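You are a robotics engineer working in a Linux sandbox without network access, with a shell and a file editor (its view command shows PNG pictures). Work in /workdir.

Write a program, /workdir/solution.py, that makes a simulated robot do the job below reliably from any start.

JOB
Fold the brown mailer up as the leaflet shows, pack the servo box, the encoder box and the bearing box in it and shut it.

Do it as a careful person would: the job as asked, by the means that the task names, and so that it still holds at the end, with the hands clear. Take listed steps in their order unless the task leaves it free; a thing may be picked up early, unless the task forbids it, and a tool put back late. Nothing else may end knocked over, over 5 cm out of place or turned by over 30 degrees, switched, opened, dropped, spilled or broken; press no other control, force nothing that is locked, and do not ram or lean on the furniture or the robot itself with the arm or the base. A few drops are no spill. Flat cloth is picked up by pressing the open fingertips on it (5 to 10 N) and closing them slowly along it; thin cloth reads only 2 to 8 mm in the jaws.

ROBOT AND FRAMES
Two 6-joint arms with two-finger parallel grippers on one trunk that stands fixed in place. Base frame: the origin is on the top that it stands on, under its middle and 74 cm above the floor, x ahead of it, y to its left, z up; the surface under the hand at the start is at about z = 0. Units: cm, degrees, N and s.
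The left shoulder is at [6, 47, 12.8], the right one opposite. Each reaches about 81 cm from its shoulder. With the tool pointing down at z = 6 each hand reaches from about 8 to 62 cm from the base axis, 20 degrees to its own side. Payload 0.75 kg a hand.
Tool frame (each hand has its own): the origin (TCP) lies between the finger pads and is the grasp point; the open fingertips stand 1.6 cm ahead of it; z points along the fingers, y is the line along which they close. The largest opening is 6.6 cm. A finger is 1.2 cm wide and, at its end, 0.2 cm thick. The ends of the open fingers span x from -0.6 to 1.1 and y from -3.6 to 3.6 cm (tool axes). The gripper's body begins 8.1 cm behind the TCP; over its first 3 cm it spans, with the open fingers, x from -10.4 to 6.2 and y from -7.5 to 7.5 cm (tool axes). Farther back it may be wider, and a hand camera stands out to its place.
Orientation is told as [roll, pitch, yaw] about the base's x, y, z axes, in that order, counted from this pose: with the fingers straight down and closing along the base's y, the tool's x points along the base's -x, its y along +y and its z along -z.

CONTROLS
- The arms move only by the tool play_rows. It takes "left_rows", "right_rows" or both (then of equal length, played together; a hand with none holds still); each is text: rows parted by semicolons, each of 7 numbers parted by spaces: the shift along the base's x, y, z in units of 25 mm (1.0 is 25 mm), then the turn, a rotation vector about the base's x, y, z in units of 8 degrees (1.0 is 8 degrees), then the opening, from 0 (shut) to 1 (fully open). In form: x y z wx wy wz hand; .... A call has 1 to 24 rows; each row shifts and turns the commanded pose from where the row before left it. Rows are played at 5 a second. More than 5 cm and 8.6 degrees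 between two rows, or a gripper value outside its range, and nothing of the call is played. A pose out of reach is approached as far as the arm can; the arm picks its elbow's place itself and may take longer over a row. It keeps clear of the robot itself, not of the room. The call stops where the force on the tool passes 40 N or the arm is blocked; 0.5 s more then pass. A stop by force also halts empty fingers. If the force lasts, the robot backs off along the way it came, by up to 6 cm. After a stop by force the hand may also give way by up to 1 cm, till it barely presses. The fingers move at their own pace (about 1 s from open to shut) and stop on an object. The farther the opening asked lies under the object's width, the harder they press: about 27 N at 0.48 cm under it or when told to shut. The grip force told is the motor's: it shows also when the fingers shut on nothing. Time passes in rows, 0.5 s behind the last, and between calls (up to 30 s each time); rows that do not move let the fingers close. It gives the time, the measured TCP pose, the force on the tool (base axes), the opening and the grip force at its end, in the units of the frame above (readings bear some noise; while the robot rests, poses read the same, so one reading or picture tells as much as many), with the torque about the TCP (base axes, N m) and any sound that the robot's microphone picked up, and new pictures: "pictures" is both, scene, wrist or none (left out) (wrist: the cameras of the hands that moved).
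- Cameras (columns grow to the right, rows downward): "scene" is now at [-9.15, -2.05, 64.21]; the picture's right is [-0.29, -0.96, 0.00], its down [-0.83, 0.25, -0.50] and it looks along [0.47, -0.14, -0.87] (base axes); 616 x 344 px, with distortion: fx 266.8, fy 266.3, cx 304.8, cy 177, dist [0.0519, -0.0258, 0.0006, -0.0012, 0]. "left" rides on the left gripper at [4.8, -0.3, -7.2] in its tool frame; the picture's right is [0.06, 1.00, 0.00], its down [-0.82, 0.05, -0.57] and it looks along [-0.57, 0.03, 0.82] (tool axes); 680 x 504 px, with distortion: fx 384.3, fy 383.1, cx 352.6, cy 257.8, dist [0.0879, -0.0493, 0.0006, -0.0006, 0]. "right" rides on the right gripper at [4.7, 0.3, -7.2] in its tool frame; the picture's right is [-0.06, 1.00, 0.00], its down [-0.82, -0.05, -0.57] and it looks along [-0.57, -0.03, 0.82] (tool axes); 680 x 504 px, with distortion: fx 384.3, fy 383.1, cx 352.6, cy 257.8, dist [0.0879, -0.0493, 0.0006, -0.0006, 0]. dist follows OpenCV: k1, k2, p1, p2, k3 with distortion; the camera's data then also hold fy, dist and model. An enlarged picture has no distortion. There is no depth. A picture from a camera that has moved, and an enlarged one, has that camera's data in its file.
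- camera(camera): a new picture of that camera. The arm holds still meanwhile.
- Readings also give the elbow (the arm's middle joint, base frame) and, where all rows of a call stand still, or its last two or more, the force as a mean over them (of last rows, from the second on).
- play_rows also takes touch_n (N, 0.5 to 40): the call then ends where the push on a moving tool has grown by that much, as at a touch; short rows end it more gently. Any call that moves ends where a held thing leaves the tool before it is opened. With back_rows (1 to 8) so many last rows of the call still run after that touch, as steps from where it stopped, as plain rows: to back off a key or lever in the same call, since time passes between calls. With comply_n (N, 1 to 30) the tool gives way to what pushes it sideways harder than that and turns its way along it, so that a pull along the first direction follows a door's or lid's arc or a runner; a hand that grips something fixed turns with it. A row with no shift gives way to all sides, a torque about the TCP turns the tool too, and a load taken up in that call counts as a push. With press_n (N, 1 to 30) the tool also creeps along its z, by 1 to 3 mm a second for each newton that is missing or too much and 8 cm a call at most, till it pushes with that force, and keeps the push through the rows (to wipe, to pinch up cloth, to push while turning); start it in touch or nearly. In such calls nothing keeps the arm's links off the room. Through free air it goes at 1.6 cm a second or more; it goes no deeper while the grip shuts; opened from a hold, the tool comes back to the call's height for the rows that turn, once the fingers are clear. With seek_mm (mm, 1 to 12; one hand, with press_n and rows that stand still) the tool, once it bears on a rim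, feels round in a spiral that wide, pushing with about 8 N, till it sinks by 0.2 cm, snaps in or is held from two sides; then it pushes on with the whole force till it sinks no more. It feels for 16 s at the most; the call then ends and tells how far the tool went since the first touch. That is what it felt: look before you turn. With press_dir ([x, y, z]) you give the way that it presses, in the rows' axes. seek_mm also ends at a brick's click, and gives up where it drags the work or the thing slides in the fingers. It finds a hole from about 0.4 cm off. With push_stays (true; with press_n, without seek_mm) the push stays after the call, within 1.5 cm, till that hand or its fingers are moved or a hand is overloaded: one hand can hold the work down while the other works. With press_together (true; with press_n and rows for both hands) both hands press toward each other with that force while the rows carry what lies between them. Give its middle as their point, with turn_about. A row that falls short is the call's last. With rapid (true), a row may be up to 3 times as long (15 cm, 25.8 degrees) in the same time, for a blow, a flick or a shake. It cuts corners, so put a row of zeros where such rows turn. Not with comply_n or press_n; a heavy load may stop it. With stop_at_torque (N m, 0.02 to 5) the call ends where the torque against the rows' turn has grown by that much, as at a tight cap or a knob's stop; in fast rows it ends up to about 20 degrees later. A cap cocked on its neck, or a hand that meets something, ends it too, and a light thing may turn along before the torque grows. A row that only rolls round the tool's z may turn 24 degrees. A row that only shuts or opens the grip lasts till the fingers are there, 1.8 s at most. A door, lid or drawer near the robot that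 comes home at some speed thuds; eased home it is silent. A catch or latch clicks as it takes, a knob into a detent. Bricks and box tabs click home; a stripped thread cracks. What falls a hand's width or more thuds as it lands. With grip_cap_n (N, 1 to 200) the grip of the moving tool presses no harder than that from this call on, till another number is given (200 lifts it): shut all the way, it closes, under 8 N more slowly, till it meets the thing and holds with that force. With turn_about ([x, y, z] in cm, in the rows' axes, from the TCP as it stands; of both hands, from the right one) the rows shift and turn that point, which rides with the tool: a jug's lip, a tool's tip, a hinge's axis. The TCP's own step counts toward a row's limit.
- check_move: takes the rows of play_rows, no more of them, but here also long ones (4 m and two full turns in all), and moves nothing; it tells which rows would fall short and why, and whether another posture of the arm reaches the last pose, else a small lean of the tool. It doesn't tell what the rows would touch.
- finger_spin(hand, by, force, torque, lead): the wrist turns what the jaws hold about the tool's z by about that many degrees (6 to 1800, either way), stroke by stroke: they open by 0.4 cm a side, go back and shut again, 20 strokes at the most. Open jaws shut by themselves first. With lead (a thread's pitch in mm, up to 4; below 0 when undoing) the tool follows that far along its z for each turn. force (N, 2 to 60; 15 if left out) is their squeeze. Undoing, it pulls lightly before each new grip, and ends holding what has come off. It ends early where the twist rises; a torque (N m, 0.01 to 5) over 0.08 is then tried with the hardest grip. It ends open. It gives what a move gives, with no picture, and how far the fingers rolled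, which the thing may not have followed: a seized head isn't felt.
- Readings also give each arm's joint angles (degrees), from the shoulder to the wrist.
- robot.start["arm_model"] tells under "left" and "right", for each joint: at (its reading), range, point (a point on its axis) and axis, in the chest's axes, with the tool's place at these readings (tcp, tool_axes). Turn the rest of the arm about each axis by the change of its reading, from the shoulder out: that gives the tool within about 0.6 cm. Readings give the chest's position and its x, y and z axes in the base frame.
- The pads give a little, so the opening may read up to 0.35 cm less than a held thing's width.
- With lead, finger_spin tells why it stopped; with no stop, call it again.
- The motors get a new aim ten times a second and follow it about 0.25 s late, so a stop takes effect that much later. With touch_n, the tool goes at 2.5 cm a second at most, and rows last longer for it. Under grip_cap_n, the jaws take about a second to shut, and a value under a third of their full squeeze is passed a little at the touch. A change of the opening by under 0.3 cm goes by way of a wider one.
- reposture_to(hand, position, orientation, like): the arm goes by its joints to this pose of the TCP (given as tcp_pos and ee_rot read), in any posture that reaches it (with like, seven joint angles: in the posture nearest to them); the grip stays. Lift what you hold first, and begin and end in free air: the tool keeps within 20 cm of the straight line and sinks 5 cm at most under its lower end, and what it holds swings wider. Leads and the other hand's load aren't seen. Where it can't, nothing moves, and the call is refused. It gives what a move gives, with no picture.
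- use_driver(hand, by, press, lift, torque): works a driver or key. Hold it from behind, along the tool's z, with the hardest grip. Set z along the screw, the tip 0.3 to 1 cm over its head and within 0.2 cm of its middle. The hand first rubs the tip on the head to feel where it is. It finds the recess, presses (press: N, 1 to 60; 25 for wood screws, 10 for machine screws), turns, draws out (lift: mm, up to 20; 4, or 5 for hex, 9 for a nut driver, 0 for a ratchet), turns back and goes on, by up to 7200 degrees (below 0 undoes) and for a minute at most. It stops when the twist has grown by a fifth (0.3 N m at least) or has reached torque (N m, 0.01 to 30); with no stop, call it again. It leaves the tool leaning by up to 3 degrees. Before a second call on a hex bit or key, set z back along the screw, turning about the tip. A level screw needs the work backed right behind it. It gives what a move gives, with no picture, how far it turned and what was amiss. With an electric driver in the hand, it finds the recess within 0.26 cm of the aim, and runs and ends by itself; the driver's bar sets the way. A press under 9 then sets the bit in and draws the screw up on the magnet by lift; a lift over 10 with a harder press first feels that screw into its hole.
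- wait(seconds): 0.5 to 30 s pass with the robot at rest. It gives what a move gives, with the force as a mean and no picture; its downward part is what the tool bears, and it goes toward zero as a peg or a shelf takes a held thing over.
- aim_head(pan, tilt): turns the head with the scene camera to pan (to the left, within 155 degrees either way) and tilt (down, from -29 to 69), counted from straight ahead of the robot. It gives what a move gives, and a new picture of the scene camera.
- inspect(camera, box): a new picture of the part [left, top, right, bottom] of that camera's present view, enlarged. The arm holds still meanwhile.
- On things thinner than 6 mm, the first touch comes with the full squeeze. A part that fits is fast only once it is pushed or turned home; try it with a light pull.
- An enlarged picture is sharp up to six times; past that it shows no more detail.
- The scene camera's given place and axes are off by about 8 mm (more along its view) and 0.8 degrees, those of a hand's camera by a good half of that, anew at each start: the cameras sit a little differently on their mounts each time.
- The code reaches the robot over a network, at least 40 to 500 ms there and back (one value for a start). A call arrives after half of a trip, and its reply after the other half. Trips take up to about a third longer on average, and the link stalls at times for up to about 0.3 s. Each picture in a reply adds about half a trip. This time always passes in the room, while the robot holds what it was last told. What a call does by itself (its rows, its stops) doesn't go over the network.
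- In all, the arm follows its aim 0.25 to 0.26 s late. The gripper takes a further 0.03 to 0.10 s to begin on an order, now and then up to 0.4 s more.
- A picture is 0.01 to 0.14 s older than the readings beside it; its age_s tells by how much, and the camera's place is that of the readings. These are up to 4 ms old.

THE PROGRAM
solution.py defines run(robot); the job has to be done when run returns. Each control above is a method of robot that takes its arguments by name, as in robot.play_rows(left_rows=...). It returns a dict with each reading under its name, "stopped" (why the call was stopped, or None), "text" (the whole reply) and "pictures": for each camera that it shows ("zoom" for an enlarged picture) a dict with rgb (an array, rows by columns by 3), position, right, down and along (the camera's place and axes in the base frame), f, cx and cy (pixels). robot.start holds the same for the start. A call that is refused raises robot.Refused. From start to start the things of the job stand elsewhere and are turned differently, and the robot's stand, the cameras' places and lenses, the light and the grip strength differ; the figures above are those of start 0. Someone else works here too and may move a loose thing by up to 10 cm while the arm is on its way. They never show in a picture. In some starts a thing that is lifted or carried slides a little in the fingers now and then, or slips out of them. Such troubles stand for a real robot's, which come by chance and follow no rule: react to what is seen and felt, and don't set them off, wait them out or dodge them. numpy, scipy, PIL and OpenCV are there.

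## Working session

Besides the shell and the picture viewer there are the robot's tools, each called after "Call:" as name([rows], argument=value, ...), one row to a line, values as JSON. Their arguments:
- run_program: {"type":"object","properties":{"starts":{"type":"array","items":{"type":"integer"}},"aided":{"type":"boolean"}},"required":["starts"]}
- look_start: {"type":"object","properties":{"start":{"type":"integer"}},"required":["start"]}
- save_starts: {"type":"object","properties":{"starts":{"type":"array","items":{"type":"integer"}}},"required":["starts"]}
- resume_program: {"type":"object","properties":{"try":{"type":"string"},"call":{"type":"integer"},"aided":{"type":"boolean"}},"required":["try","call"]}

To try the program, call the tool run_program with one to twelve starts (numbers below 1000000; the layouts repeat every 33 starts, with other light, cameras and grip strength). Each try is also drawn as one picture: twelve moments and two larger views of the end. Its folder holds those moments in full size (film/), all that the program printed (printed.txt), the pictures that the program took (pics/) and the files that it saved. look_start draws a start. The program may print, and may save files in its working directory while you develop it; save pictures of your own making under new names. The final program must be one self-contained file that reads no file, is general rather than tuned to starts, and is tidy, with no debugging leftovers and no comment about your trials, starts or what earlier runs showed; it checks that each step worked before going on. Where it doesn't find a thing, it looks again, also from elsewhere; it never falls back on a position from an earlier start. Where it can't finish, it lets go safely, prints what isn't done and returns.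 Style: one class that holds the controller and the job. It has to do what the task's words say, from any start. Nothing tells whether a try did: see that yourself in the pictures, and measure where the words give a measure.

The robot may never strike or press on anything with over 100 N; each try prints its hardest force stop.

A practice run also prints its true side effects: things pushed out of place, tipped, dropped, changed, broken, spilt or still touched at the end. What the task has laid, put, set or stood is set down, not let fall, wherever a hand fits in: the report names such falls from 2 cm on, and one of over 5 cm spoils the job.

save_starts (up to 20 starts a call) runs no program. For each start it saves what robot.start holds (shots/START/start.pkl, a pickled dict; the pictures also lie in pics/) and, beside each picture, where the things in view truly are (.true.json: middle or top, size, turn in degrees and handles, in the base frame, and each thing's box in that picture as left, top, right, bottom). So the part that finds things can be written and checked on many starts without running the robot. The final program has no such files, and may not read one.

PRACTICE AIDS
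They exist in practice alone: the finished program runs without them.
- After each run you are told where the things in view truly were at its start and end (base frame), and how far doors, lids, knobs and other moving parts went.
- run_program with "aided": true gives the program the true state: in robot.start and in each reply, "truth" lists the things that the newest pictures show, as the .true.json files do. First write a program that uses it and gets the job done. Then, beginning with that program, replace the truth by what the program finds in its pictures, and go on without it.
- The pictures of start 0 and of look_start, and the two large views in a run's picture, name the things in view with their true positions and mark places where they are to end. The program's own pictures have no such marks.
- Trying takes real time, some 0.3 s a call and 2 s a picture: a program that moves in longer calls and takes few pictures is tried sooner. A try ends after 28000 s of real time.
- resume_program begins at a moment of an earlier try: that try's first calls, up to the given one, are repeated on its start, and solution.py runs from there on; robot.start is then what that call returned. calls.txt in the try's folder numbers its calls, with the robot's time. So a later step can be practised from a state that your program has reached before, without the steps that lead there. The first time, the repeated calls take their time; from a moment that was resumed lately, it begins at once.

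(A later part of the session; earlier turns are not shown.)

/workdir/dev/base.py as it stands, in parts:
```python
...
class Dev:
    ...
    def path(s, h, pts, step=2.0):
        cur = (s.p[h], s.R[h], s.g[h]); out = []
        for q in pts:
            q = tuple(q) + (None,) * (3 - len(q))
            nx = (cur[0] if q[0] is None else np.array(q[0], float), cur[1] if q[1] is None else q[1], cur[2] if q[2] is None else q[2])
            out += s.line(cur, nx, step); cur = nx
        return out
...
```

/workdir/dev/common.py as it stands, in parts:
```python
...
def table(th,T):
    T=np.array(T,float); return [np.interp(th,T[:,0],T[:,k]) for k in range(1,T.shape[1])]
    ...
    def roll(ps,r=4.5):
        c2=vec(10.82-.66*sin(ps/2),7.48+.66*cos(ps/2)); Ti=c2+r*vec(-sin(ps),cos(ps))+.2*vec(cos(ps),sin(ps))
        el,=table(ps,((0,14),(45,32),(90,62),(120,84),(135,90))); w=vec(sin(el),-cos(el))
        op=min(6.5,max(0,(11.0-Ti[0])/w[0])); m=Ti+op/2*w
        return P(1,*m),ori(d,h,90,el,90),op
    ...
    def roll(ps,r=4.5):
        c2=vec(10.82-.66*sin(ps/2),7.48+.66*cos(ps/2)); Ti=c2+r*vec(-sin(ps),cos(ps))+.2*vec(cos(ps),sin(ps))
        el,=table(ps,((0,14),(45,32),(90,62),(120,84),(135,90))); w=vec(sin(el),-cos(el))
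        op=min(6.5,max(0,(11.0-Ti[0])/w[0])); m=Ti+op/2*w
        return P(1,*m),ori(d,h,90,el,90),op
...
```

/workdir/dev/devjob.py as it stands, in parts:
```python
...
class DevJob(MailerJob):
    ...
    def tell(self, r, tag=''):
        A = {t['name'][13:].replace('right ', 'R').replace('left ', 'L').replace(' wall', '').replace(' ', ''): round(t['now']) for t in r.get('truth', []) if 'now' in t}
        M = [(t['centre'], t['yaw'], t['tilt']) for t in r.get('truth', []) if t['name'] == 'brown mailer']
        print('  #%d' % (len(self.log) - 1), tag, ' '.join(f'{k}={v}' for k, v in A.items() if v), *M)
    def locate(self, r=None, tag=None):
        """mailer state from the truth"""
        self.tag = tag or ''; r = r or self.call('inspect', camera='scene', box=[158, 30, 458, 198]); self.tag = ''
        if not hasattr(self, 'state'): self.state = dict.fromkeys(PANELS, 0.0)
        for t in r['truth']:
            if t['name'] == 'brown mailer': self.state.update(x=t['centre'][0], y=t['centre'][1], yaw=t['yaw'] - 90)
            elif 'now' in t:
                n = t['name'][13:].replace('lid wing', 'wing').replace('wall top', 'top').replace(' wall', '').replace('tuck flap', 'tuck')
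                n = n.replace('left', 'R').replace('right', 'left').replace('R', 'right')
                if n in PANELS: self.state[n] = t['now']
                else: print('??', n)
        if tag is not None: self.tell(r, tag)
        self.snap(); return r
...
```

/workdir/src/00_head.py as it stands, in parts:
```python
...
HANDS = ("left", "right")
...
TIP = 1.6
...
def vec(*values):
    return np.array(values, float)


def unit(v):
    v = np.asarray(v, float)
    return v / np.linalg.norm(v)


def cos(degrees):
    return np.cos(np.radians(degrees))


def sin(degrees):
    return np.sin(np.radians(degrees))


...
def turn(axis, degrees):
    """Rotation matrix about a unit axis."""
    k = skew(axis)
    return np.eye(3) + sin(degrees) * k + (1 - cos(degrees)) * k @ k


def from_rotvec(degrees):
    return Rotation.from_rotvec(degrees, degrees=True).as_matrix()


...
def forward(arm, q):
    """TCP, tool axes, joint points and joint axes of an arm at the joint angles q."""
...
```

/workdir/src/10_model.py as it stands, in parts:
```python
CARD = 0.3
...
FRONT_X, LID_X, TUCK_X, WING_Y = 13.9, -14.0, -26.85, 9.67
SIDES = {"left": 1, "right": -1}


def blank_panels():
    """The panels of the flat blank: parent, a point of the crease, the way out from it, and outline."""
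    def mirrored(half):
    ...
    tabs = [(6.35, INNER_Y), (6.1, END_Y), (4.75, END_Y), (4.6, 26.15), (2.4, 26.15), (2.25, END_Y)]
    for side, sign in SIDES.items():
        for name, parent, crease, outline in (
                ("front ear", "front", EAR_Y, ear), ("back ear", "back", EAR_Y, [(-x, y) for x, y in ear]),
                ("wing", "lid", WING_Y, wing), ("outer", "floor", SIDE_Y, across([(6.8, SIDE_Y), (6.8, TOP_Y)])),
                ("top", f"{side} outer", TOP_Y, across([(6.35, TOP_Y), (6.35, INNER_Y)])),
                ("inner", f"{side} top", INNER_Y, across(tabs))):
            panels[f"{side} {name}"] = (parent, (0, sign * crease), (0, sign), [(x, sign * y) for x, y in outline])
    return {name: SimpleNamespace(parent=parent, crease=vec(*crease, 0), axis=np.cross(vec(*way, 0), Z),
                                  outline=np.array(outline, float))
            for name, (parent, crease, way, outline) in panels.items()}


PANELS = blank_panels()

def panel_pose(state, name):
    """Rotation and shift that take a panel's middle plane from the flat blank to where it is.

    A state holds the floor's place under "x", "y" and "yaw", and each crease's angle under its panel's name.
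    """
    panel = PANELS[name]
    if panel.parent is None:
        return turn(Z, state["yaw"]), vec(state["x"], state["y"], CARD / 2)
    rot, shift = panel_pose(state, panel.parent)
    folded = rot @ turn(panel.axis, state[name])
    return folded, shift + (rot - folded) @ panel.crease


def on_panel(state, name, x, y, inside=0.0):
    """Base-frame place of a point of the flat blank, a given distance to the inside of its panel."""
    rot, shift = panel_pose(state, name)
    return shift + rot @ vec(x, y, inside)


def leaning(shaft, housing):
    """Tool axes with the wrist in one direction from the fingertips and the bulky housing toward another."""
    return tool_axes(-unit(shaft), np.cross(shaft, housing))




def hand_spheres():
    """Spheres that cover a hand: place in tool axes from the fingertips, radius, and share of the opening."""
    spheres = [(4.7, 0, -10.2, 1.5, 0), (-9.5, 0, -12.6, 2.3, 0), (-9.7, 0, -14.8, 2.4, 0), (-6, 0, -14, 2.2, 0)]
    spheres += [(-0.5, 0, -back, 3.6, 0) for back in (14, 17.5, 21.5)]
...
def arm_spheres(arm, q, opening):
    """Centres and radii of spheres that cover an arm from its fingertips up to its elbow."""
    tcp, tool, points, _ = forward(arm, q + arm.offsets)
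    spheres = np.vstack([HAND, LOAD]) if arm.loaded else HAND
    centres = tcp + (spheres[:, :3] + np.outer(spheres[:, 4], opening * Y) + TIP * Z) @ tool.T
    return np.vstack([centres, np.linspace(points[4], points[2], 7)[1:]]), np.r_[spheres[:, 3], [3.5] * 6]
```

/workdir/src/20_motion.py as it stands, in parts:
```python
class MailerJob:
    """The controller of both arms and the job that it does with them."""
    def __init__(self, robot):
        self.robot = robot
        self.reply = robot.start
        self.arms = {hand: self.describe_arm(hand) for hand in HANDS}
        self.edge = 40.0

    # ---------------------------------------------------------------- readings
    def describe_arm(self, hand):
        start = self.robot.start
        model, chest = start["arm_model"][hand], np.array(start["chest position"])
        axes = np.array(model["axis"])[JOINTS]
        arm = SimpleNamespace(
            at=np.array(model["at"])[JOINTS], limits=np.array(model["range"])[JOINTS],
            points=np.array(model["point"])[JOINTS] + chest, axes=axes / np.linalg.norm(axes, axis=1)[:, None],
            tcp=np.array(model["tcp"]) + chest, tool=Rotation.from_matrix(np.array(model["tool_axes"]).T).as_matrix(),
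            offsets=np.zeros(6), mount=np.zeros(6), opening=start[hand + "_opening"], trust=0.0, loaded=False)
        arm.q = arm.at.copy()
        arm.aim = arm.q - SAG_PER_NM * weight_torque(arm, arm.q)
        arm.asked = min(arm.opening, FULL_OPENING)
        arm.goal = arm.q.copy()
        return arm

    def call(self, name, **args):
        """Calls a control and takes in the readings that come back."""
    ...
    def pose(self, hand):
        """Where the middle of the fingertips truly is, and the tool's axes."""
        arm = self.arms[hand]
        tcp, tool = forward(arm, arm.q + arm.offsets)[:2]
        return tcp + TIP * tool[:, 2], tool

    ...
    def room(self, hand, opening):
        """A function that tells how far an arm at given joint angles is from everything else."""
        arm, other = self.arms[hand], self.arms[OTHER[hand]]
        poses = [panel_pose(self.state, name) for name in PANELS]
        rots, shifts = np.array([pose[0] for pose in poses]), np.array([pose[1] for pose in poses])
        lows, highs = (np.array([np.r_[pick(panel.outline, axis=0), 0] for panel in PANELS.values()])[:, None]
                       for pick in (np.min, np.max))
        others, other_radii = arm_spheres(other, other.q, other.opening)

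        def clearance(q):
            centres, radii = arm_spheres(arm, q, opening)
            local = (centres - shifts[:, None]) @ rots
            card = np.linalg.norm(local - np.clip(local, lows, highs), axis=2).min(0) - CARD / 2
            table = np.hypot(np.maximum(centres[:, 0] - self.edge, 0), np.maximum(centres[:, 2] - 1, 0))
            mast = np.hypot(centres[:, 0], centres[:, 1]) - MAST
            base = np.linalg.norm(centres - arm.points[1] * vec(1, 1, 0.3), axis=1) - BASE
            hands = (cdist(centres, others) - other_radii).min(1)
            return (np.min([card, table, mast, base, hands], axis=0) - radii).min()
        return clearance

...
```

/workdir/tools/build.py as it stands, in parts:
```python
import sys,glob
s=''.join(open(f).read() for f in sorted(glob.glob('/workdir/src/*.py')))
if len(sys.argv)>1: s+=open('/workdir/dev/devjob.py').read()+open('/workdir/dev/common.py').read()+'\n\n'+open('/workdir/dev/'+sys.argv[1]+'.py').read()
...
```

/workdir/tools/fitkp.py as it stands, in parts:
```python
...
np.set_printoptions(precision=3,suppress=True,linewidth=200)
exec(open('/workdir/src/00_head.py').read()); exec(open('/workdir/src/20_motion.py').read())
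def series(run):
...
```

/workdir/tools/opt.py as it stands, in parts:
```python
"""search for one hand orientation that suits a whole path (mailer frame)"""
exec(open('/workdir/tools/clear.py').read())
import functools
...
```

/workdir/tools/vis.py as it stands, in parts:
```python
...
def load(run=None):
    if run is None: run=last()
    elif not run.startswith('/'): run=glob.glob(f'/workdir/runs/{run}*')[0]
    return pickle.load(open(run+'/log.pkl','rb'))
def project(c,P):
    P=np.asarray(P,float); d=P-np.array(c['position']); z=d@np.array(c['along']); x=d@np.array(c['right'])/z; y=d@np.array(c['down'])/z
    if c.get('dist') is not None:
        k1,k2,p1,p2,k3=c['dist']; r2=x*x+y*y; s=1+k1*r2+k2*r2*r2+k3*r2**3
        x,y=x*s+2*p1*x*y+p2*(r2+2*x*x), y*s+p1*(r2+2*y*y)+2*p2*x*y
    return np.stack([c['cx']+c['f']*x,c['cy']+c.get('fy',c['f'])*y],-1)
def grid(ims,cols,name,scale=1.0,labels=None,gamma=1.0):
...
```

View /workdir/view/p.png

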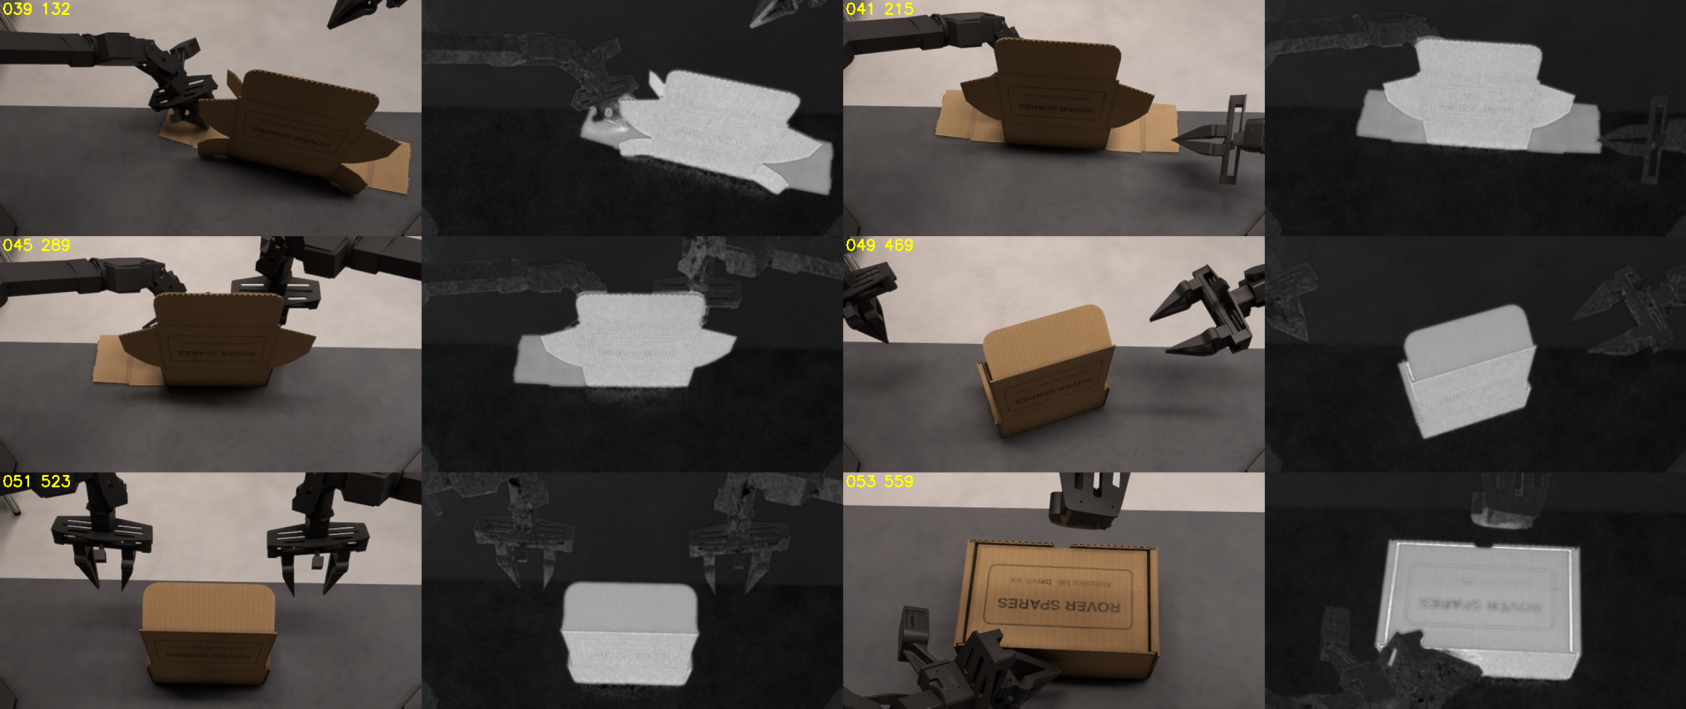

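```bash
cd /workdir
python3 - <<'E'
import sys; sys.path.insert(0,'tools')
from vis import *
import json
np.set_printoptions(precision=1,suppress=True,linewidth=200)
ims=[];lab=[]
def ortho(c,t):
    a=np.radians(t['yaw']); g=np.mgrid[-40:40,-60:60]*0.1
    P=np.stack([t['centre'][0]+g[1]*np.cos(a)+g[0]*np.sin(a),t['centre'][1]+g[1]*np.sin(a)-g[0]*np.cos(a),0*g[0]+t['centre'][2]+.8],-1)
    uv=project(c,P).astype(np.float32); return cv2.resize(cv2.remap(c['rgb'],uv[...,0],uv[...,1],cv2.INTER_CUBIC),None,fx=1.6,fy=1.6)
for s in (0,3,5,9,10,13,14,18):
    d=pickle.load(open(f'shots/{s}/start.pkl','rb')); T=json.load(open(glob.glob(f'shots/{s}/pics/*scene.true.json')[0])); T=T if isinstance(T,list) else T.get('things',T)
    for n in ('servo box','encoder box','bearing box'):
        ims.append(ortho(d['pictures']['scene'],[t for t in T if t['name']==n][0])); lab.append(s)
grid(ims,6,'a',1,lab,0.8)
L=load('051'); ks=[k for k,l in enumerate(L) if l['tag']=='wrist' and l.get('pictures')]
grid([list(L[k]['pictures'].values())[0]['rgb'] for k in ks[-3:]],3,'b',0.565,ks[-3:],0.8)
A,B=cv2.imread('view/a.png'),cv2.imread('view/b.png'); w=min(A.shape[1],B.shape[1]); cv2.imwrite('view/p.png',np.vstack([A[:,:w],B[:,:w]]))
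L=load('010_start1')
for l0,l in zip(L,L[1:]):
    l=dict(l0,**l)
    if l['tag']=='pic': h=list(l['pictures'])[0]; print(h[0],np.array(l[h+'_tcp_pos']).round(),np.round(l[h+'_joint angles']),end=' | ')
print(L[0]['pictures']['left'].keys(), L[0].keys())
E
```

```text
l [21. 15.  9.] [ 52. -10.   0. 150. 114.  24. -75.] | l [23.  5. 13.] [ 63.   6.   0. 105.  16.  45. 105.] | l [14. 14.  8.] [  81.  -11.    0.  151. -133.   13.  176.] | l [19.  6.  9.] [ 77.   9.   0. 108. -16.  49.  47.] | l [30.  3. 14.] [ 54.   8.   0. 106.  32.  31.  56.] | l [16.  2. 15.] [ 67.   8.   0. 101.  34.  53.  62.] | l [23.  1. 11.] [ 72.   9.   0. 114. -26.  16.  64.] | l [11. 16. 13.] [ 80. -27.   0. 152.  13.   4. 113.] | l [16. 16. 16.] [ 56.  -2.   0. 110.  27.  80. 113.] | l [20.  5. 17.] [ 56.   7.   0. 102.  43.  62.  13.] | l [32. 14. 16.] [46. 20.  0. 76. 12. 96. 31.] | l [31.  3. 12.] [ 55.  14.   0. 100.  25.  37.  -9.] | l [28. 14. 12.] [ 64.   5.   0. 106. -17.  61. 117.] | l [29. 18. 16.] [ 31.  -2.   0. 115.  47.  67.  56.] | l [30. 13. 17.] [ 33.   7.   0. 106.  54.  71.  96.] | l [27.  6. 12.] [ 54.  18.   0.  91.  23.  66. 111.] | r [27. -5.  9.] [ 55.   8.   0. 124.  96.  21.   7.] | r [ 11. -14.   9.] [ 67.  -4.   0. 126.  31.  53.  90.] | r [ 31. -12.  13.] [ 46.  14.   0.  91.  20.  73. -43.] | r [ 20. -12.  12.] [54. 15.  0. 98. 29. 84. 14.] | r [ 29. -12.  14.] [ 64.  -5.   0. 122. -34.  31. 146.] | r [32. -5. 11.] [47. 18.  0. 97. 39. 53. 88.] | r [21. -5. 12.] [ 78.  15.   0.  94. -18.  67.  20.] | r [ 17. -12.   9.] [ 81. -10.   0. 144. -93.  16.  65.] | r [ 31. -12.  11.] [ 47.   6.   0. 110.  23.  46.  -3.] | r [ 29. -11.  13.] [ 54.   6.   0. 105.   8.  52.  76.] | r [28. -5.  9.] [ 45.  21.   0. 102.  58.  59.  78.] | r [13. -7.  9.] [ 68.  -2.   0. 133.  70.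  24.  33.] | r [27. -1.  7.] [58. 21.  0. 96. 28. 43. 22.] | r [14. -2.  7.] [ 67.  11.   0. 125.  92.  29.  57.] | r [ 27. -11.  13.] [ 46.   7.   0. 106.  34.  62. -38.] | r [17. -1. 14.] [ 75.   2.   0. 115.  12.  22. -13.] | dict_keys(['position', 'right', 'down', 'along', 'f', 'cx', 'cy', 'fy', 'dist', 'model', 'age_s', 'rgb']) dict_keys(['stopped', 'text', 'time_s', 'left_tcp_pos', 'left_ee_rot', 'left_force', 'left_torque', 'left_opening', 'left_grip_force', 'left_joint angles', 'left_elbow', 'right_tcp_pos', 'right_ee_rot', 'right_force', 'right_torque', 'right_opening', 'right_grip_force', 'right_joint angles', 'right_elbow', 'chest position', 'chest axes', 'head pan, tilt', 'truth', 'pictures', 'arm_model', 'tag', 'cmd'])
```

View /workdir/view/p.png

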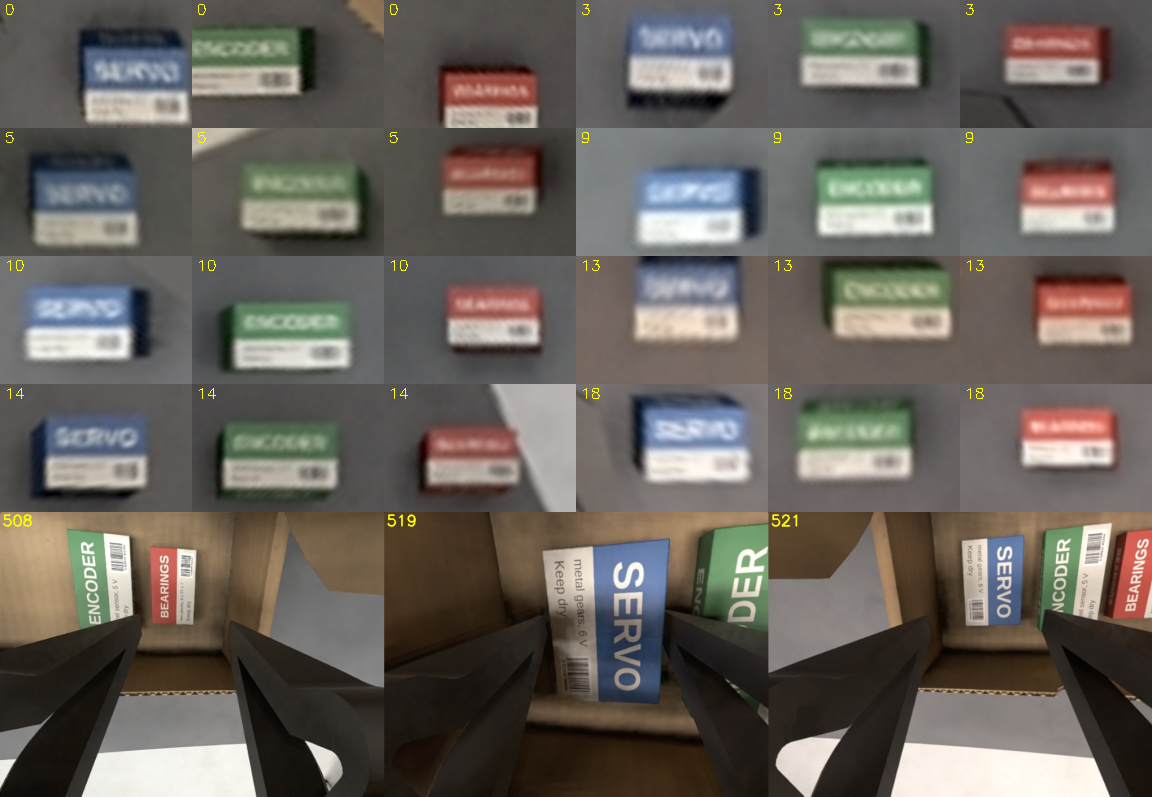

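```bash
cd /workdir; mkdir -p old; cp -r src old/src1; python3 - <<'E'
import re
s=open('src/10_model.py').read()
a=s.index('def panel_pose(state, name):'); b=s.index('def leaning(shaft')
s=s[:a]+'''def panel_pose(state, name):
    """Rotation and shift that take a panel's middle plane from the flat blank to where it is.

    A state holds the floor's place under "x", "y" and "yaw", and each crease's angle under its panel's name.
    """
    return panel_poses(state)[name]


def panel_poses(state):
    poses = {"floor": (turn(Z, state["yaw"]), vec(state["x"], state["y"], CARD / 2))}
    for name, panel in PANELS.items():
        if panel.parent:
            rot, shift = poses[panel.parent]
            folded = rot @ turn(panel.axis, state[name])
            poses[name] = folded, shift + (rot - folded) @ panel.crease
    return poses


def stacked_poses(state):
    return tuple(np.array(part) for part in zip(*panel_poses(state).values()))


def on_panel(state, name, x, y, inside=0.0):
    """Base-frame place of a point of the flat blank, a given distance to the inside of its panel."""
    rot, shift = panel_pose(state, name)
    return shift + rot @ vec(x, y, inside)


'''+s[b:].replace('\n\n\n\n\n','\n\n\n')
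s=s.replace('''    return np.vstack([centres, np.linspace(points[4], points[2], 7)[1:]]), np.r_[spheres[:, 3], [3.5] * 6]''',
'''    return np.vstack([centres, np.linspace(points[4], points[2], 7)[1:]]), np.r_[spheres[:, 3], [3.5] * 6]''')
s=s.replace('''np.cross(vec(*way, 0), Z),''','''np.cross(vec(*way, 0), Z),''')
open('src/10_model.py','w').write(s)
s=open('src/20_motion.py').read()
s=s.replace('''        poses = [panel_pose(self.state, name) for name in PANELS]
        rots, shifts = np.array([pose[0] for pose in poses]), np.array([pose[1] for pose in poses])
''','''        rots, shifts = stacked_poses(self.state)
''')
s=s.replace('''        self.edge = 40.0
''','''        self.mounts = {camera: np.zeros(6) for camera in (*HANDS, "scene")}
        self.state = dict.fromkeys([*PANELS, "x", "y", "yaw"], 0.0)
        self.edge = 40.0
''').replace('offsets=np.zeros(6), mount=np.zeros(6), ','offsets=np.zeros(6), ')
open('src/20_motion.py','w').write(s)
E
cat > src/15_vision.py <<'E'


def blank_layout():
    """A map of the flat blank, in cells of 1 mm, that tells which panel lies where."""
    cells = np.full((800, 800), -1, np.int16)
    for number, panel in enumerate(PANELS.values()):
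        cv2.fillPoly(cells, [np.round(10 * panel.outline + 400).astype(np.int32)], number)
    return cells


def rim_samples():
    """Points along the rims of all panels: the panel's number, the place, and the way out of the panel."""
    samples = []
    for number, panel in enumerate(PANELS.values()):
        winding = np.sign(cv2.contourArea(panel.outline.astype(np.float32), oriented=True))
        for a, b in zip(panel.outline, np.roll(panel.outline, -1, axis=0)):
            count = int(np.linalg.norm(b - a) / 0.45)
            for share in (np.arange(count) + 1) / (count + 1):
                samples.append((number, *(a + share * (b - a)), 0, *(winding * np.cross(unit([*(b - a), 0]), Z))))
    samples = np.array(samples)
    return samples[:, 0].astype(int), samples[:, 1:4], samples[:, 4:]


LAYOUT = blank_layout()
RIM_PANEL, RIM_PLACE, RIM_OUT = rim_samples()


def dot(a, b):
    return (a * b).sum(-1)


def turned(rots, vectors):
    return np.einsum("nij,nj->ni", rots, vectors)


def first_hit(eye, targets, rots, shifts):
    """For rays from the eye through targets: the share of the way at which they meet card, and which panel."""
    origins = np.einsum("pij,pi->pj", rots, eye - shifts)[:, None]
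    rays = (targets - eye) @ rots
    share = -origins[..., 2] / np.where(np.abs(rays[..., 2]) < 1e-9, 1e-9, rays[..., 2])
    cells = np.clip(10 * (origins + share[..., None] * rays) + 400.5, 0, 799).astype(int)
    met = (LAYOUT[cells[..., 1], cells[..., 0]] == np.arange(len(rots))[:, None]) & (share > 0)
    share = np.where(met, share, np.inf)
    return share.min(0), share.argmin(0)


def behind(eye, targets, centres, radii):
    """Which targets are hidden from the eye by spheres."""
    centres = centres - eye
    outside = np.linalg.norm(centres, axis=1) > radii + 1.5
    centres, radii = centres[outside], radii[outside]
    lengths = np.linalg.norm(targets - eye, axis=1)[:, None]
    along = (targets - eye) @ centres.T / lengths
    nearest = np.clip(along, 0, lengths)
    return (dot(centres, centres) - 2 * along * nearest + nearest ** 2 < radii ** 2).any(1)


def sample(image, pixels):
    pixels = pixels.astype(np.float32)
    return cv2.remap(image, pixels[..., 0], pixels[..., 1], cv2.INTER_LINEAR, borderMode=cv2.BORDER_REPLICATE)


def colour_maps(rgb):
    """Brightness and the strength of each colour that matters, on a log scale and free of the colour cast."""
    logs = np.log(cv2.GaussianBlur(rgb.astype(np.float32), (0, 0), 0.7) + 10)
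    light = logs.mean(2)
    tints = logs - light[..., None]
    greys = tints[(np.abs(tints).max(2) < 0.2) & (light > 3.6)]
    red, green, blue = np.moveaxis(tints - (np.median(greys, axis=0) if len(greys) > 3000 else 0), 2, 0)
    return {"light": light, "brown": np.clip(red - blue - 0.7 * np.abs(red + blue - 2 * green), -0.1, 0.55),
            "red": red - green - np.abs(green - blue), "green": green - np.maximum(red, blue),
            "blue": blue - (red + green) / 2 - np.maximum(red - green, 0)}


def label_template(length, width, cell):
    """Brightness and colour of a small box's top with a margin round it: a coloured band beside a white one."""
    y, x = np.meshgrid(*(np.arange(-round(size / 2 / cell) - 5, round(size / 2 / cell) + 6) * cell
                         for size in (width, length)), indexing="ij")
    top = np.clip((length / 2 - np.abs(x)) / cell + 0.5, 0, 1) * np.clip((width / 2 - np.abs(y)) / cell + 0.5, 0, 1)
    band = top * np.clip((y + 0.06 * width) / cell + 0.5, 0, 1)
    return (top - 0.5 * band).astype(np.float32), band.astype(np.float32)
E
cat > src/30_sight.py <<'E'

    # ---------------------------------------------------------------- seeing

    def look(self, camera, box=None):
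        """Takes a picture, of a part of the camera's view if a box is given."""
        if box is None:
            return self.view(camera, self.call("camera", camera=camera)["pictures"][camera])
        return self.view(camera, self.call("inspect", camera=camera, box=box)["pictures"]["zoom"])

    def view(self, camera, picture):
        """A picture made ready for measuring, with the camera's place on its mount and the arms that it shows."""
        lens = np.array([[picture["f"], 0, picture["cx"]], [0, picture.get("fy", picture["f"]), picture["cy"]], [0, 0, 1]])
        rgb = picture["rgb"] if picture.get("dist") is None else cv2.undistort(picture["rgb"], lens, vec(*picture["dist"]))
        eye, axes = vec(*picture["position"]), np.column_stack([picture[key] for key in ("right", "down", "along")])
        view = SimpleNamespace(camera=camera, lens=lens, size=vec(*rgb.shape[1::-1]), maps=colour_maps(rgb), eye=eye,
                               axes=axes, joints={hand: (arm.q, arm.opening) for hand, arm in self.arms.items()})
        if camera in HANDS:
            tcp, tool = forward(self.arms[camera], self.arms[camera].q)[:2]
            view.eye, view.axes = (eye - tcp) @ tool, tool.T @ axes
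        return view

    def camera_pose(self, view):
        """Where the camera truly was, and its axes."""
        mount = self.mounts[view.camera]
        eye, axes = view.eye + view.axes @ mount[:3], view.axes @ from_rotvec(mount[3:])
        if view.camera not in HANDS:
            return eye, axes
        arm = self.arms[view.camera]
        tcp, tool = forward(arm, view.joints[view.camera][0] + arm.offsets)[:2]
        return tcp + tool @ eye, tool @ axes

    def project(self, view, points):
        eye, axes = self.camera_pose(view)
        seen = (points - eye) @ axes @ view.lens.T
        return seen[..., :2] / np.maximum(seen[..., 2:], 1e-3)

    def in_sight(self, view, points):
        """Which points lie in a picture and not behind the robot."""
        eye, pixels = self.camera_pose(view)[0], self.project(view, points)
        seen = np.all((pixels > 8) & (pixels < view.size - 8), axis=1)
        for hand, (q, opening) in view.joints.items():
            centres, radii = arm_spheres(self.arms[hand], q, opening)
            seen &= ~behind(eye, points, centres, radii + (0.3 if hand == view.camera else 0.7))
        return seen & ~behind(eye, points, np.linspace(vec(0, 0, 0), vec(-9, 0, 30), 12), np.linspace(5, 3, 12))

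    def match(self, view, state, reach):
        """Finds the visible rims of the mailer in a picture, up to so many pixels from where a state puts them."""
        rots, shifts = stacked_poses(state)
        eye = self.camera_pose(view)[0]
        normals, outs = rots[RIM_PANEL, :, 2], turned(rots[RIM_PANEL], RIM_OUT)
        places = turned(rots[RIM_PANEL], RIM_PLACE) + shifts[RIM_PANEL]
        aside = np.cross(np.cross(normals, outs), places - eye)
        aside *= (np.sign(dot(aside, outs)) / (np.linalg.norm(aside, axis=1) + 1e-9))[:, None]
        depth = np.linalg.norm(places - eye, axis=1)
        share, beyond = first_hit(eye, places + 0.55 * aside, rots, shifts)
        outline = np.isinf(share)
        seen = (first_hit(eye, places + 0.1 * aside, rots, shifts)[0] > 1 - 0.5 / depth) & self.in_sight(view, places)
        seen &= outline | (np.abs(dot(normals, rots[beyond, :, 2])) < 0.9)
        if seen.sum() < 10:
            return None
        face = (outline * np.sign(dot(normals, aside)) * CARD / 2)[seen, None]
        panels, local, outline = RIM_PANEL[seen], RIM_PLACE[seen] + face * Z, outline[seen]
        places = places[seen] + face * normals[seen]
        pixels = self.project(view, places)
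        across = (self.project(view, places + 0.05 * np.cross(normals, outs)[seen]) - pixels) @ [[0, 1], [-1, 0]]
        across *= (np.sign(dot(across, self.project(view, places + 0.05 * aside[seen]) - pixels))
                   / (np.linalg.norm(across, axis=1) + 1e-9))[:, None]
        offsets = np.arange(-reach - 2, reach + 2.1, 0.5)
        lines = pixels[:, None] + offsets[:, None] * across[:, None]
        brown, light = (sample(view.maps[name], lines) for name in ("brown", "light"))
        steps = np.where(outline[:, None], (brown[:, :-8] - brown[:, 8:]) / 0.2,
                         np.abs(light[:, :-8] - light[:, 8:]) / 0.15 * (np.minimum(brown[:, :-8], brown[:, 8:]) > 0.3))
        best = (steps * (1 - 0.3 * np.abs(offsets[4:-4]) / reach)).argmax(1)
        miss, found = offsets[best + 4], steps[np.arange(len(best)), best] > 1
        close = found & (np.abs(miss) < 1.5 + 0.12 * view.lens[0, 0] / depth[seen])
        return SimpleNamespace(view=view, panels=panels[found], local=local[found], across=across[found],
                               pixels=(pixels + miss[:, None] * across)[found], weight=np.where(outline, 1, 0.4)[found],
                               score=np.where(outline, 2.0 * close - 1, 0.7 * close - 0.25).sum(),
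                               support=close[outline].sum() / max(outline.sum(), 1))

    def fit(self, views, state, unknowns, reaches=(28, 20, 12, 6, 4)):
        """Adjusts unknowns, each (holder, key, expected value, spread), till the mailer's rims match the views."""
        def misses():
            rots, shifts = stacked_poses(state)
            return np.concatenate([dot(self.project(m.view, turned(rots[m.panels], m.local) + shifts[m.panels])
                                       - m.pixels, m.across) for m in matches])

        for reach in reaches:
            matches = [m for m in (self.match(view, state, reach) for view in views) if m]
            if not matches:
                return -np.inf, 0.0
            miss, weight, slopes = misses(), np.concatenate([m.weight for m in matches]) / 9, []
            for holder, key, _, spread in unknowns:
                holder[key] += 0.01 * spread
                slopes.append((misses() - miss) / 0.01)
                holder[key] -= 0.01 * spread
            slopes, step = np.array(slopes), np.zeros(len(unknowns))
            strain = vec(*((holder[key] - expected) / spread for holder, key, expected, spread in unknowns))
            for scale in reach * vec(0.6, 0.4, 0.3, 0.25, 0.25):
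                weighted = slopes * weight / (1 + ((miss + step @ slopes) / scale) ** 2)
                step = np.linalg.solve(weighted @ slopes.T + np.eye(len(step)), -weighted @ miss - strain)
            for (holder, key, _, spread), change in zip(unknowns, step):
                holder[key] += change * spread
        return sum(m.score for m in matches), np.mean([m.support for m in matches])

    def best_state(self, views, guesses, spreads):
        """Of several guesses at the mailer's state, each fitted to the views, the best, and how well it fits."""
        fits = []
        for guess in guesses:
            state = {**self.state, **guess}
            unknowns = [(state, key, state[key], spread) for key, spread in spreads.items()]
            fits.append((*self.fit(views, state, unknowns), state))
        _, support, state = max(fits, key=lambda fit: fit[0])
        return state, support

    def plan_view(self, view, name, middle, yaw, height, half, cell):
        """A colour map as it would look from straight above: rows along a frame's y, columns along its x."""
        y, x = np.meshgrid(*(np.arange(-round(size / cell), round(size / cell) + 1) * cell for size in half[::-1]),
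                           indexing="ij")
        points = np.stack([x, y, 0 * x], axis=-1) @ turn(Z, yaw).T + vec(*middle[:2], height)
        pixels = self.project(view, points)
        return sample(view.maps[name], pixels), points, np.all((pixels > 0) & (pixels < view.size), axis=2)

    def spot_blank(self, view):
        """Finds the flat blank in a view of the table."""
        brown, points, seen = self.plan_view(view, "brown", (15, 0), 0, CARD, (32, 60), 0.5)
        card = cv2.morphologyEx(((brown > 0.3) & seen).astype(np.uint8), cv2.MORPH_OPEN, np.ones((7, 7)))
        count, labels, stats, _ = cv2.connectedComponentsWithStats(card)
        if count < 2:
            return self.state, 0.0
        middle = points[labels == 1 + stats[1:, cv2.CC_STAT_AREA].argmax()].mean(0)
        guesses = [dict(x=middle[0] + 4 * cos(yaw), y=middle[1] + 4 * sin(yaw), yaw=yaw) for yaw in range(-180, 180, 15)]
        return self.best_state([view], guesses, dict(x=10, y=10, yaw=30))

    def spot_edge(self, view):
        """The table's front edge in a view: how far ahead it lies, and its slant; None if it is not seen."""
        light, points, seen = self.plan_view(view, "light", (40, 0), 0, 0, (16, 52), 0.1)
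        brown = self.plan_view(view, "brown", (40, 0), 0, 0, (16, 52), 0.1)[0]
        values = np.exp(light)
        rise = (values[:, 8:] - values[:, :-8]) * (seen & (brown < 0.2))[:, :-8]
        rise *= (light[:, 8:] - light[:, :-8] > 0.25) & (brown[:, 8:] < 0.2)
        best = rise.argmax(1)
        marks = points[np.arange(len(best)), best + 4][rise.max(1) > 0]
        marks = marks[self.in_sight(view, marks)]
        if len(marks) < 200:
            return None
        lines = [np.polyfit(marks[pair, 1], marks[pair, 0], 1)
                 for pair in np.random.default_rng(0).choice(len(marks) // 2, (60, 2)) + [0, len(marks) // 2]]
        near = max((np.abs(np.polyval(line, marks[:, 1]) - marks[:, 0]) < 0.3 for line in lines), key=np.sum)
        slope, ahead = np.polyfit(marks[near, 1], marks[near, 0], 1)
        return (ahead, -np.degrees(np.arctan(slope))) if near.sum() > 200 else None

    def spot_box(self, view, name, middle, half, floor=0.0):
        """The place and turn of a small box that lies within a half length and width of a point, or None."""
        box = BOXES[name]
        tint, points, seen = self.plan_view(view, box.colour, middle, 0, floor + box.height, half, 0.25)
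        tint = cv2.blur(np.clip(tint, 0, 0.5) * seen, (9, 9))
        templates = label_template(box.length, box.width, 0.12)
        for _ in range(3):
            if tint.max() < 0.09:
                break
            peak = points[np.unravel_index(tint.argmax(), tint.shape)]

            def placed(yaw):
                maps = [self.plan_view(view, key, peak, yaw, peak[2], (7.5, 5.5), 0.12) for key in ("light", box.colour)]
                likeness = sum(cv2.matchTemplate(image, template, cv2.TM_CCOEFF_NORMED) / 2
                               for image, template in zip((maps[0][0], np.clip(maps[1][0], 0, 0.4)), templates))
                cell = np.add(np.unravel_index(likeness.argmax(), likeness.shape), np.array(templates[0].shape) // 2)
                return likeness.max(), maps[0][1][tuple(cell)], yaw

            rough = max(map(placed, range(0, 360, 10)), key=lambda result: result[0])[2]
            likeness, place, yaw = max(map(placed, rough + np.arange(-7, 8)), key=lambda result: result[0])
            if likeness > 0.55:
                return SimpleNamespace(place=place * vec(1, 1, 0), yaw=yaw, likeness=likeness)
            tint[np.linalg.norm(points - peak, axis=2) < 5] = 0
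        return None
E
python3 - <<'E'
s=open('/workdir/src/10_model.py').read()
s=s.replace('''SIDES = {"left": 1, "right": -1}
''','''SIDES = {"left": 1, "right": -1}
BOXES = {"encoder box": SimpleNamespace(colour="green", length=7.0, width=4.0, height=1.6, slot=0.3, lean=-5),
         "bearing box": SimpleNamespace(colour="red", length=5.6, width=3.4, height=1.6, slot=5.5, lean=7),
         "servo box": SimpleNamespace(colour="blue", length=6.2, width=4.4, height=1.7, slot=-5.2, lean=-7)}
''')
open('/workdir/src/10_model.py','w').write(s)
E
cat > tools/lib.py <<'E'
import sys,glob,pickle,json,time,numpy as np,cv2
sys.path.insert(0,'/workdir/tools')
from vis import grid,load
exec(''.join(open(f).read() for f in sorted(glob.glob('/workdir/src/*.py'))))
np.set_printoptions(precision=2,suppress=True,linewidth=200)
def true_state(truth,state):
    state=dict(state)
    for t in truth:
        if t['name']=='brown mailer': state.update(x=t['centre'][0],y=t['centre'][1],yaw=t['yaw']-90)
        elif 'now' in t:
            n=t['name'][13:].replace('lid wing','wing').replace('wall top','top').replace(' wall','').replace('tuck flap','tuck')
            state[n.replace('left','R').replace('right','left').replace('R','right')]=t['now']
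    return state
def draw(J,view,rgb,state,reach=4):
    m=J.match(view,state,reach); im=np.ascontiguousarray(rgb.copy()); rots,shifts=stacked_poses(state)
    P=turned(rots[RIM_PANEL],RIM_PLACE)+shifts[RIM_PANEL]
    for u in J.project(view,P)[::2]:
        if abs(u).max()<3000: cv2.circle(im,(int(u[0]+.5),int(u[1]+.5)),0,(90,90,255),-1)
    if m:
        for u,w in zip(m.pixels,m.weight): cv2.circle(im,(int(u[0]+.5),int(u[1]+.5)),1,(0,255,0) if w==1 else (255,255,0),-1)
    return im
E
cat > /tmp/t1.py <<'E'
exec(open('/workdir/tools/lib.py').read())
for s in list(range(20)):
    d=pickle.load(open(f'/workdir/shots/{s}/start.pkl','rb')); J=MailerJob(SimpleNamespace(start=d)); t0=time.time()
    T=json.load(open(glob.glob(f'/workdir/shots/{s}/pics/*scene.true.json')[0])); T=T if isinstance(T,list) else T.get('things',T)
    v=J.view('scene',d['pictures']['scene']); st,sup=J.spot_blank(v); tr=true_state(T,st); t1=time.time()
    out=''
    for n in BOXES:
        b=J.spot_box(v,n,(16,0),(26,62)); t=[t for t in T if t['name']==n][0]
        out+=' | None' if b is None else ' | %s %3d %.2f'%((b.place[:2]-t['centre'][:2]).round(1),(b.yaw-t['yaw']+180)%360-180,b.likeness)
    print(s,vec(*(st[k]-tr[k] for k in('x','y','yaw'))).round(1),'%.2f'%sup,np.round(J.spot_edge(v) or 0,1),out,'%.1f %.1f'%(t1-t0,time.time()-t1))
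E
python3 /tmp/t1.py
```

```text
0 [ 2.3  0.3 -0. ] 0.71 [42.2  0.2]  | [2.9 1.1]   0 0.80 | [2.4 0.8]   0 0.78 | [ 2.9 -0.5]   1 0.74 1.2 0.7
1 [-0.9 -0.4 -0.7] 0.90 [38.2 -1.2]  | [-0.1 -0.5]  -1 0.70 | [-0.3  0.3]  -3 0.84 | [-1.6 -1.2]  -1 0.74 1.2 0.7
2 [ 0.9  0.7 -0. ] 0.79 [40.2  0.3]  | [0.5 1.1]  -1 0.82 | [1.2 1.6]   0 0.82 | [ 1.2 -0. ]   0 0.81 1.1 0.7
3 [ 0.3 -0.6 -0.7] 0.96 [39.8 -0.4]  | [ 0.9 -0.1]   0 0.85 | [ 0.8 -0. ]  -1 0.84 | [ 0.2 -1. ]  -1 0.86 1.2 0.7
4 [1.1 0.6 0.1] 0.74 [35.5 -0.2]  | [1.2 1.3]   0 0.77 | [1.5 1.4]   0 0.84 | [ 1.3 -0.3]  -2 0.80 1.2 0.7
5 [-0.7 -0.8  0. ] 0.97 [38.4  0.1]  | [-0.3 -0.3]   1 0.82 | [-0.4 -0.3]   1 0.77 | [-0.3 -1.2]   2 0.74 1.2 0.7
6 [-0.1  0.8 -0.4] 0.98 [38.2 -0.2]  | [-0.2  0.2]   0 0.91 | [-0.3  0.3]  -1 0.84 | [-0.5  1.7]   1 0.88 1.2 0.7
7 [ 0.9 -1.1  0.2] 0.65 [35.2  0.8]  | [ 0.7 -0.6]   1 0.76 | [ 1.  -0.6]   1 0.62 | [ 1.4 -2.2]   1 0.72 1.2 0.7
8 [-0.1 -0.4  0. ] 0.74 [39.1 -0.3]  | [0.6 0.3]  -1 0.83 | [0.2 0.4]  -1 0.77 | [-0.1 -1.1]  -1 0.81 1.2 0.6
9 [0.3 0.9 0.3] 0.96 [39.   0.2]  | [0.1 0.8]   0 0.81 | [0.2 1. ]  -1 0.77 | [0.5 1.1]   2 0.80 1.0 0.6
10 [ 0.7 -0.7 -0.5] 0.97 [34.7  0.2]  | [ 0.9 -0.6]   0 0.85 | [ 0.7 -0.7]  -1 0.87 | [ 0.9 -1. ]   2 0.82 1.0 0.6
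11 [ 1.   0.8 -0.1] 0.99 [34.8 -0.5]  | [1.1 0.5]   0 0.87 | [1.3 0.7]   0 0.81 | [0.7 1.2]   0 0.73 1.0 0.6
12 [ 1.3 -0.6  0.2] 0.97 [40.4  0.7]  | [ 0.9 -0.6]   1 0.76 | [ 1.3 -0.3]   1 0.82 | [ 1.9 -0.9]   1 0.82 1.0 0.7
13 [-0.7  1.2  0.8] 0.96 [38.2  0.2]  | [-1.  2.]  -2 0.71 | [-0.7  1.6]   1 0.75 | [-0.2  1.3]  -2 0.72 1.1 0.7
14 [-0.3 -0.1  0.5] 0.99 [38.4  0.3]  | [-0.5 -0.3]   0 0.86 | [-0.8 -0.1]   0 0.75 | [-0.1 -0.1]   0 0.80 1.2 0.7
15 [ 0.9 -0.1  0.7] 0.66 [40.2  0.4]  | [0.9 0.7]   0 0.74 | [0.4 0.4]   0 0.86 | [ 1.  -0.7]  -1 0.80 1.1 0.7
16 [ 0.5 -0.7  0.6] 0.28 [40.   0.6]  | [0.8 0.5]   0 0.82 | [0.3 0.5]  -1 0.78 | [ 1.2 -2. ]   1 0.76 1.2 0.7
17 [-0.1 -1.2  0.7] 0.93 [38.8  0.7]  | [-0.2 -0.9]   0 0.82 | [-0.3 -0.9]   1 0.85 | [ 0.6 -1.8]   0 0.72 1.1 0.6
18 [ 1.  -0.   0.6] 0.95 [34.6  1. ]  | [ 0.4 -0.6]   1 0.77 | [ 0.8 -0.6]   0 0.87 | [ 1.8 -0.2]  -1 0.73 0.9 0.7
19 [-0.9  0.3 -0.6] 0.97 [37.9 -0.1]  | [-0.9  0.1]   0 0.75 | [-0.7  0.4]   0 0.81 | [-0.8  0.4]   1 0.85 1.0 0.6
```

```bash
cd /workdir; cat >> src/30_sight.py <<'E'

    def camera_unknowns(self, camera):
        """What is not known of a camera's place: the errors of its mount and of the joints that carry it."""
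        if camera == "scene":
            return [(self.mounts[camera], i, 0.0, spread) for i, spread in enumerate((0.8, 0.8, 1.2, 0.8, 0.8, 0.8))]
        return ([(self.mounts[camera], i, 0.0, spread) for i, spread in enumerate((0.3, 0.3, 0.4, 0.5, 0.5, 0.5))]
                + [(self.arms[camera].offsets, i, 0.0, spread) for i, spread in enumerate((1, 1, 1, 2.5, 2.5, 2.5))])

    def fit_hand(self, views):
        """Fits a hand's errors to its pictures of the flat blank, from several guesses at its newest picture's aim."""
        hand = views[-1].camera
        mount, offsets = self.mounts[hand], self.arms[hand].offsets
        before, fits = (mount.copy(), offsets.copy()), []
        for tilt, pan in [(0, 0)] if len(views) > 2 else [(a, b) for a in (0, -6, 6) for b in (0, -6, 6)]:
            mount[:], offsets[:] = before[0] + vec(0, 0, 0, tilt, pan, 0), before[1]
            fits.append((*self.fit(views, self.state, self.camera_unknowns(hand), (40, 30, 20, 12, 8)),
                         mount.copy(), offsets.copy()))
        _, _, mount[:], offsets[:] = max(fits, key=lambda fit: fit[0])
E
cat > /tmp/t2.py <<'E'
exec(open('/workdir/tools/lib.py').read())
rng=np.random.default_rng(0)
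for run in ('010_start1','010_start17'):
    L=pickle.load(open(f'/workdir/runs/{run}/log.pkl','rb')); ref=None
    for n in (99,8,8,8,5,5):
        J=MailerJob(SimpleNamespace(start=L[0])); V={'left':[],'right':[],'scene':[]}; t0=time.time()
        for l0,l in zip(L,L[1:]):
            l=dict(l0,**l)
            if l['tag'] not in('pic','scene'): continue
            J.robot=SimpleNamespace(x=lambda:l); J.call('x'); h,c=list(l['pictures'].items())[0]; V[h].append(J.view(h,c))
        S=V['scene'][:1]; J.state,_=J.spot_blank(S[0]); place=[(J.state,k,J.state[k],5) for k in('x','y','yaw')]
        J.fit(S,J.state,place+J.camera_unknowns('scene'),(8,4,4))
        for h in HANDS:
            V[h]=[V[h][k] for k in rng.permutation(len(V[h]))[:n]]
            for k in range(1,len(V[h])+1):
                if k<5 or k==len(V[h]): J.fit_hand(V[h][:k])
        sc,sup=J.fit(S+V['left']+V['right'],J.state,place+sum((J.camera_unknowns(c) for c in V),[]),(12,8,5,4,4))
        tr=true_state([t for l in L for t in l.get('truth',[])],J.state)
        tips={h:np.array([(lambda p,R:p+TIP*R[:,2])(*forward(J.arms[h],vec(*q)+J.arms[h].offsets)[:2]) for q in ((55,20,100,0,60,50),(60,20,110,-100,50,-100),(40,25,100,60,-60,0),(70,10,120,100,30,20))]) for h in HANDS}
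        ref=ref or tips
        print(run,n,'sup %.2f'%sup,vec(*(J.state[k]-tr[k] for k in('x','y','yaw'))),'tiperr',[np.abs(tips[h]-ref[h]).max().round(2) for h in HANDS],'edge',np.round(J.spot_edge(S[0]),2),'%.0fs'%(time.time()-t0))
        if n>20:
            for c in V: print('    ',c,J.mounts[c],J.arms[c].offsets if c in HANDS else '')
E
python3 /tmp/t2.py
```

```text
010_start1 99 sup 0.94 [-0.04  0.12  0.69] tiperr [np.float64(0.0), np.float64(0.0)] edge [38.56  0.25] 11s
     left [ 0.67 -0.15 -0.14 -0.23 -0.06 -0.26] [-0.04  0.18  0.05 -0.67  0.45  0.97]
     right [-0.59 -0.03  0.15  0.2  -0.88 -0.4 ] [ 1.32  0.48 -0.22 -3.21 -0.41  0.46]
     scene [-0.04 -0.34  1.43  0.31 -0.4  -1.25] 
010_start1 8 sup 0.94 [0.08 0.01 0.6 ] tiperr [np.float64(0.23), np.float64(0.12)] edge [38.69  0.19] 9s
010_start1 8 sup 0.96 [0.09 0.12 0.65] tiperr [np.float64(0.12), np.float64(0.2)] edge [38.7  0.2] 8s
010_start1 8 sup 0.96 [0.05 0.03 0.65] tiperr [np.float64(0.2), np.float64(0.13)] edge [38.66  0.23] 9s
010_start1 5 sup 0.93 [0.26 0.23 0.77] tiperr [np.float64(0.28), np.float64(0.34)] edge [38.87  0.32] 9s
010_start1 5 sup 0.93 [ 0.09 -0.23  0.31] tiperr [np.float64(0.34), np.float64(0.42)] edge [38.72 -0.04] 7s
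010_start17 99 sup 0.92 [ 0.53 -0.11  0.36] tiperr [np.float64(0.0), np.float64(0.0)] edge [39.15  0.18] 11s
     left [-0.27 -0.06  0.03 -0.22 -0.16 -0.07] [-0.27  0.45 -0.44  0.31 -0.69  1.39]
     right [-0.18  0.4   0.69 -0.17 -0.11 -0.1 ] [ 0.64  0.31 -0.29 -2.04 -1.51 -1.32]
     scene [-0.38 -0.14  1.31  0.18 -0.55  0.36] 
010_start17 8 sup 0.89 [ 0.32 -0.11  0.44] tiperr [np.float64(0.22), np.float64(0.17)] edge [38.92  0.25] 9s
010_start17 8 sup 0.93 [ 0.46 -0.16  0.38] tiperr [np.float64(0.07), np.float64(0.12)] edge [39.07  0.19] 7s
010_start17 8 sup 0.92 [ 0.26 -0.09  0.49] tiperr [np.float64(0.17), np.float64(0.25)] edge [38.85  0.31] 7s
010_start17 5 sup 0.94 [ 0.24 -0.2   0.27] tiperr [np.float64(0.27), np.float64(0.2)] edge [38.84  0.1 ] 6s
010_start17 5 sup 0.90 [ 0.34 -0.06  0.24] tiperr [np.float64(0.14), np.float64(0.14)] edge [38.96  0.04] 6s
```

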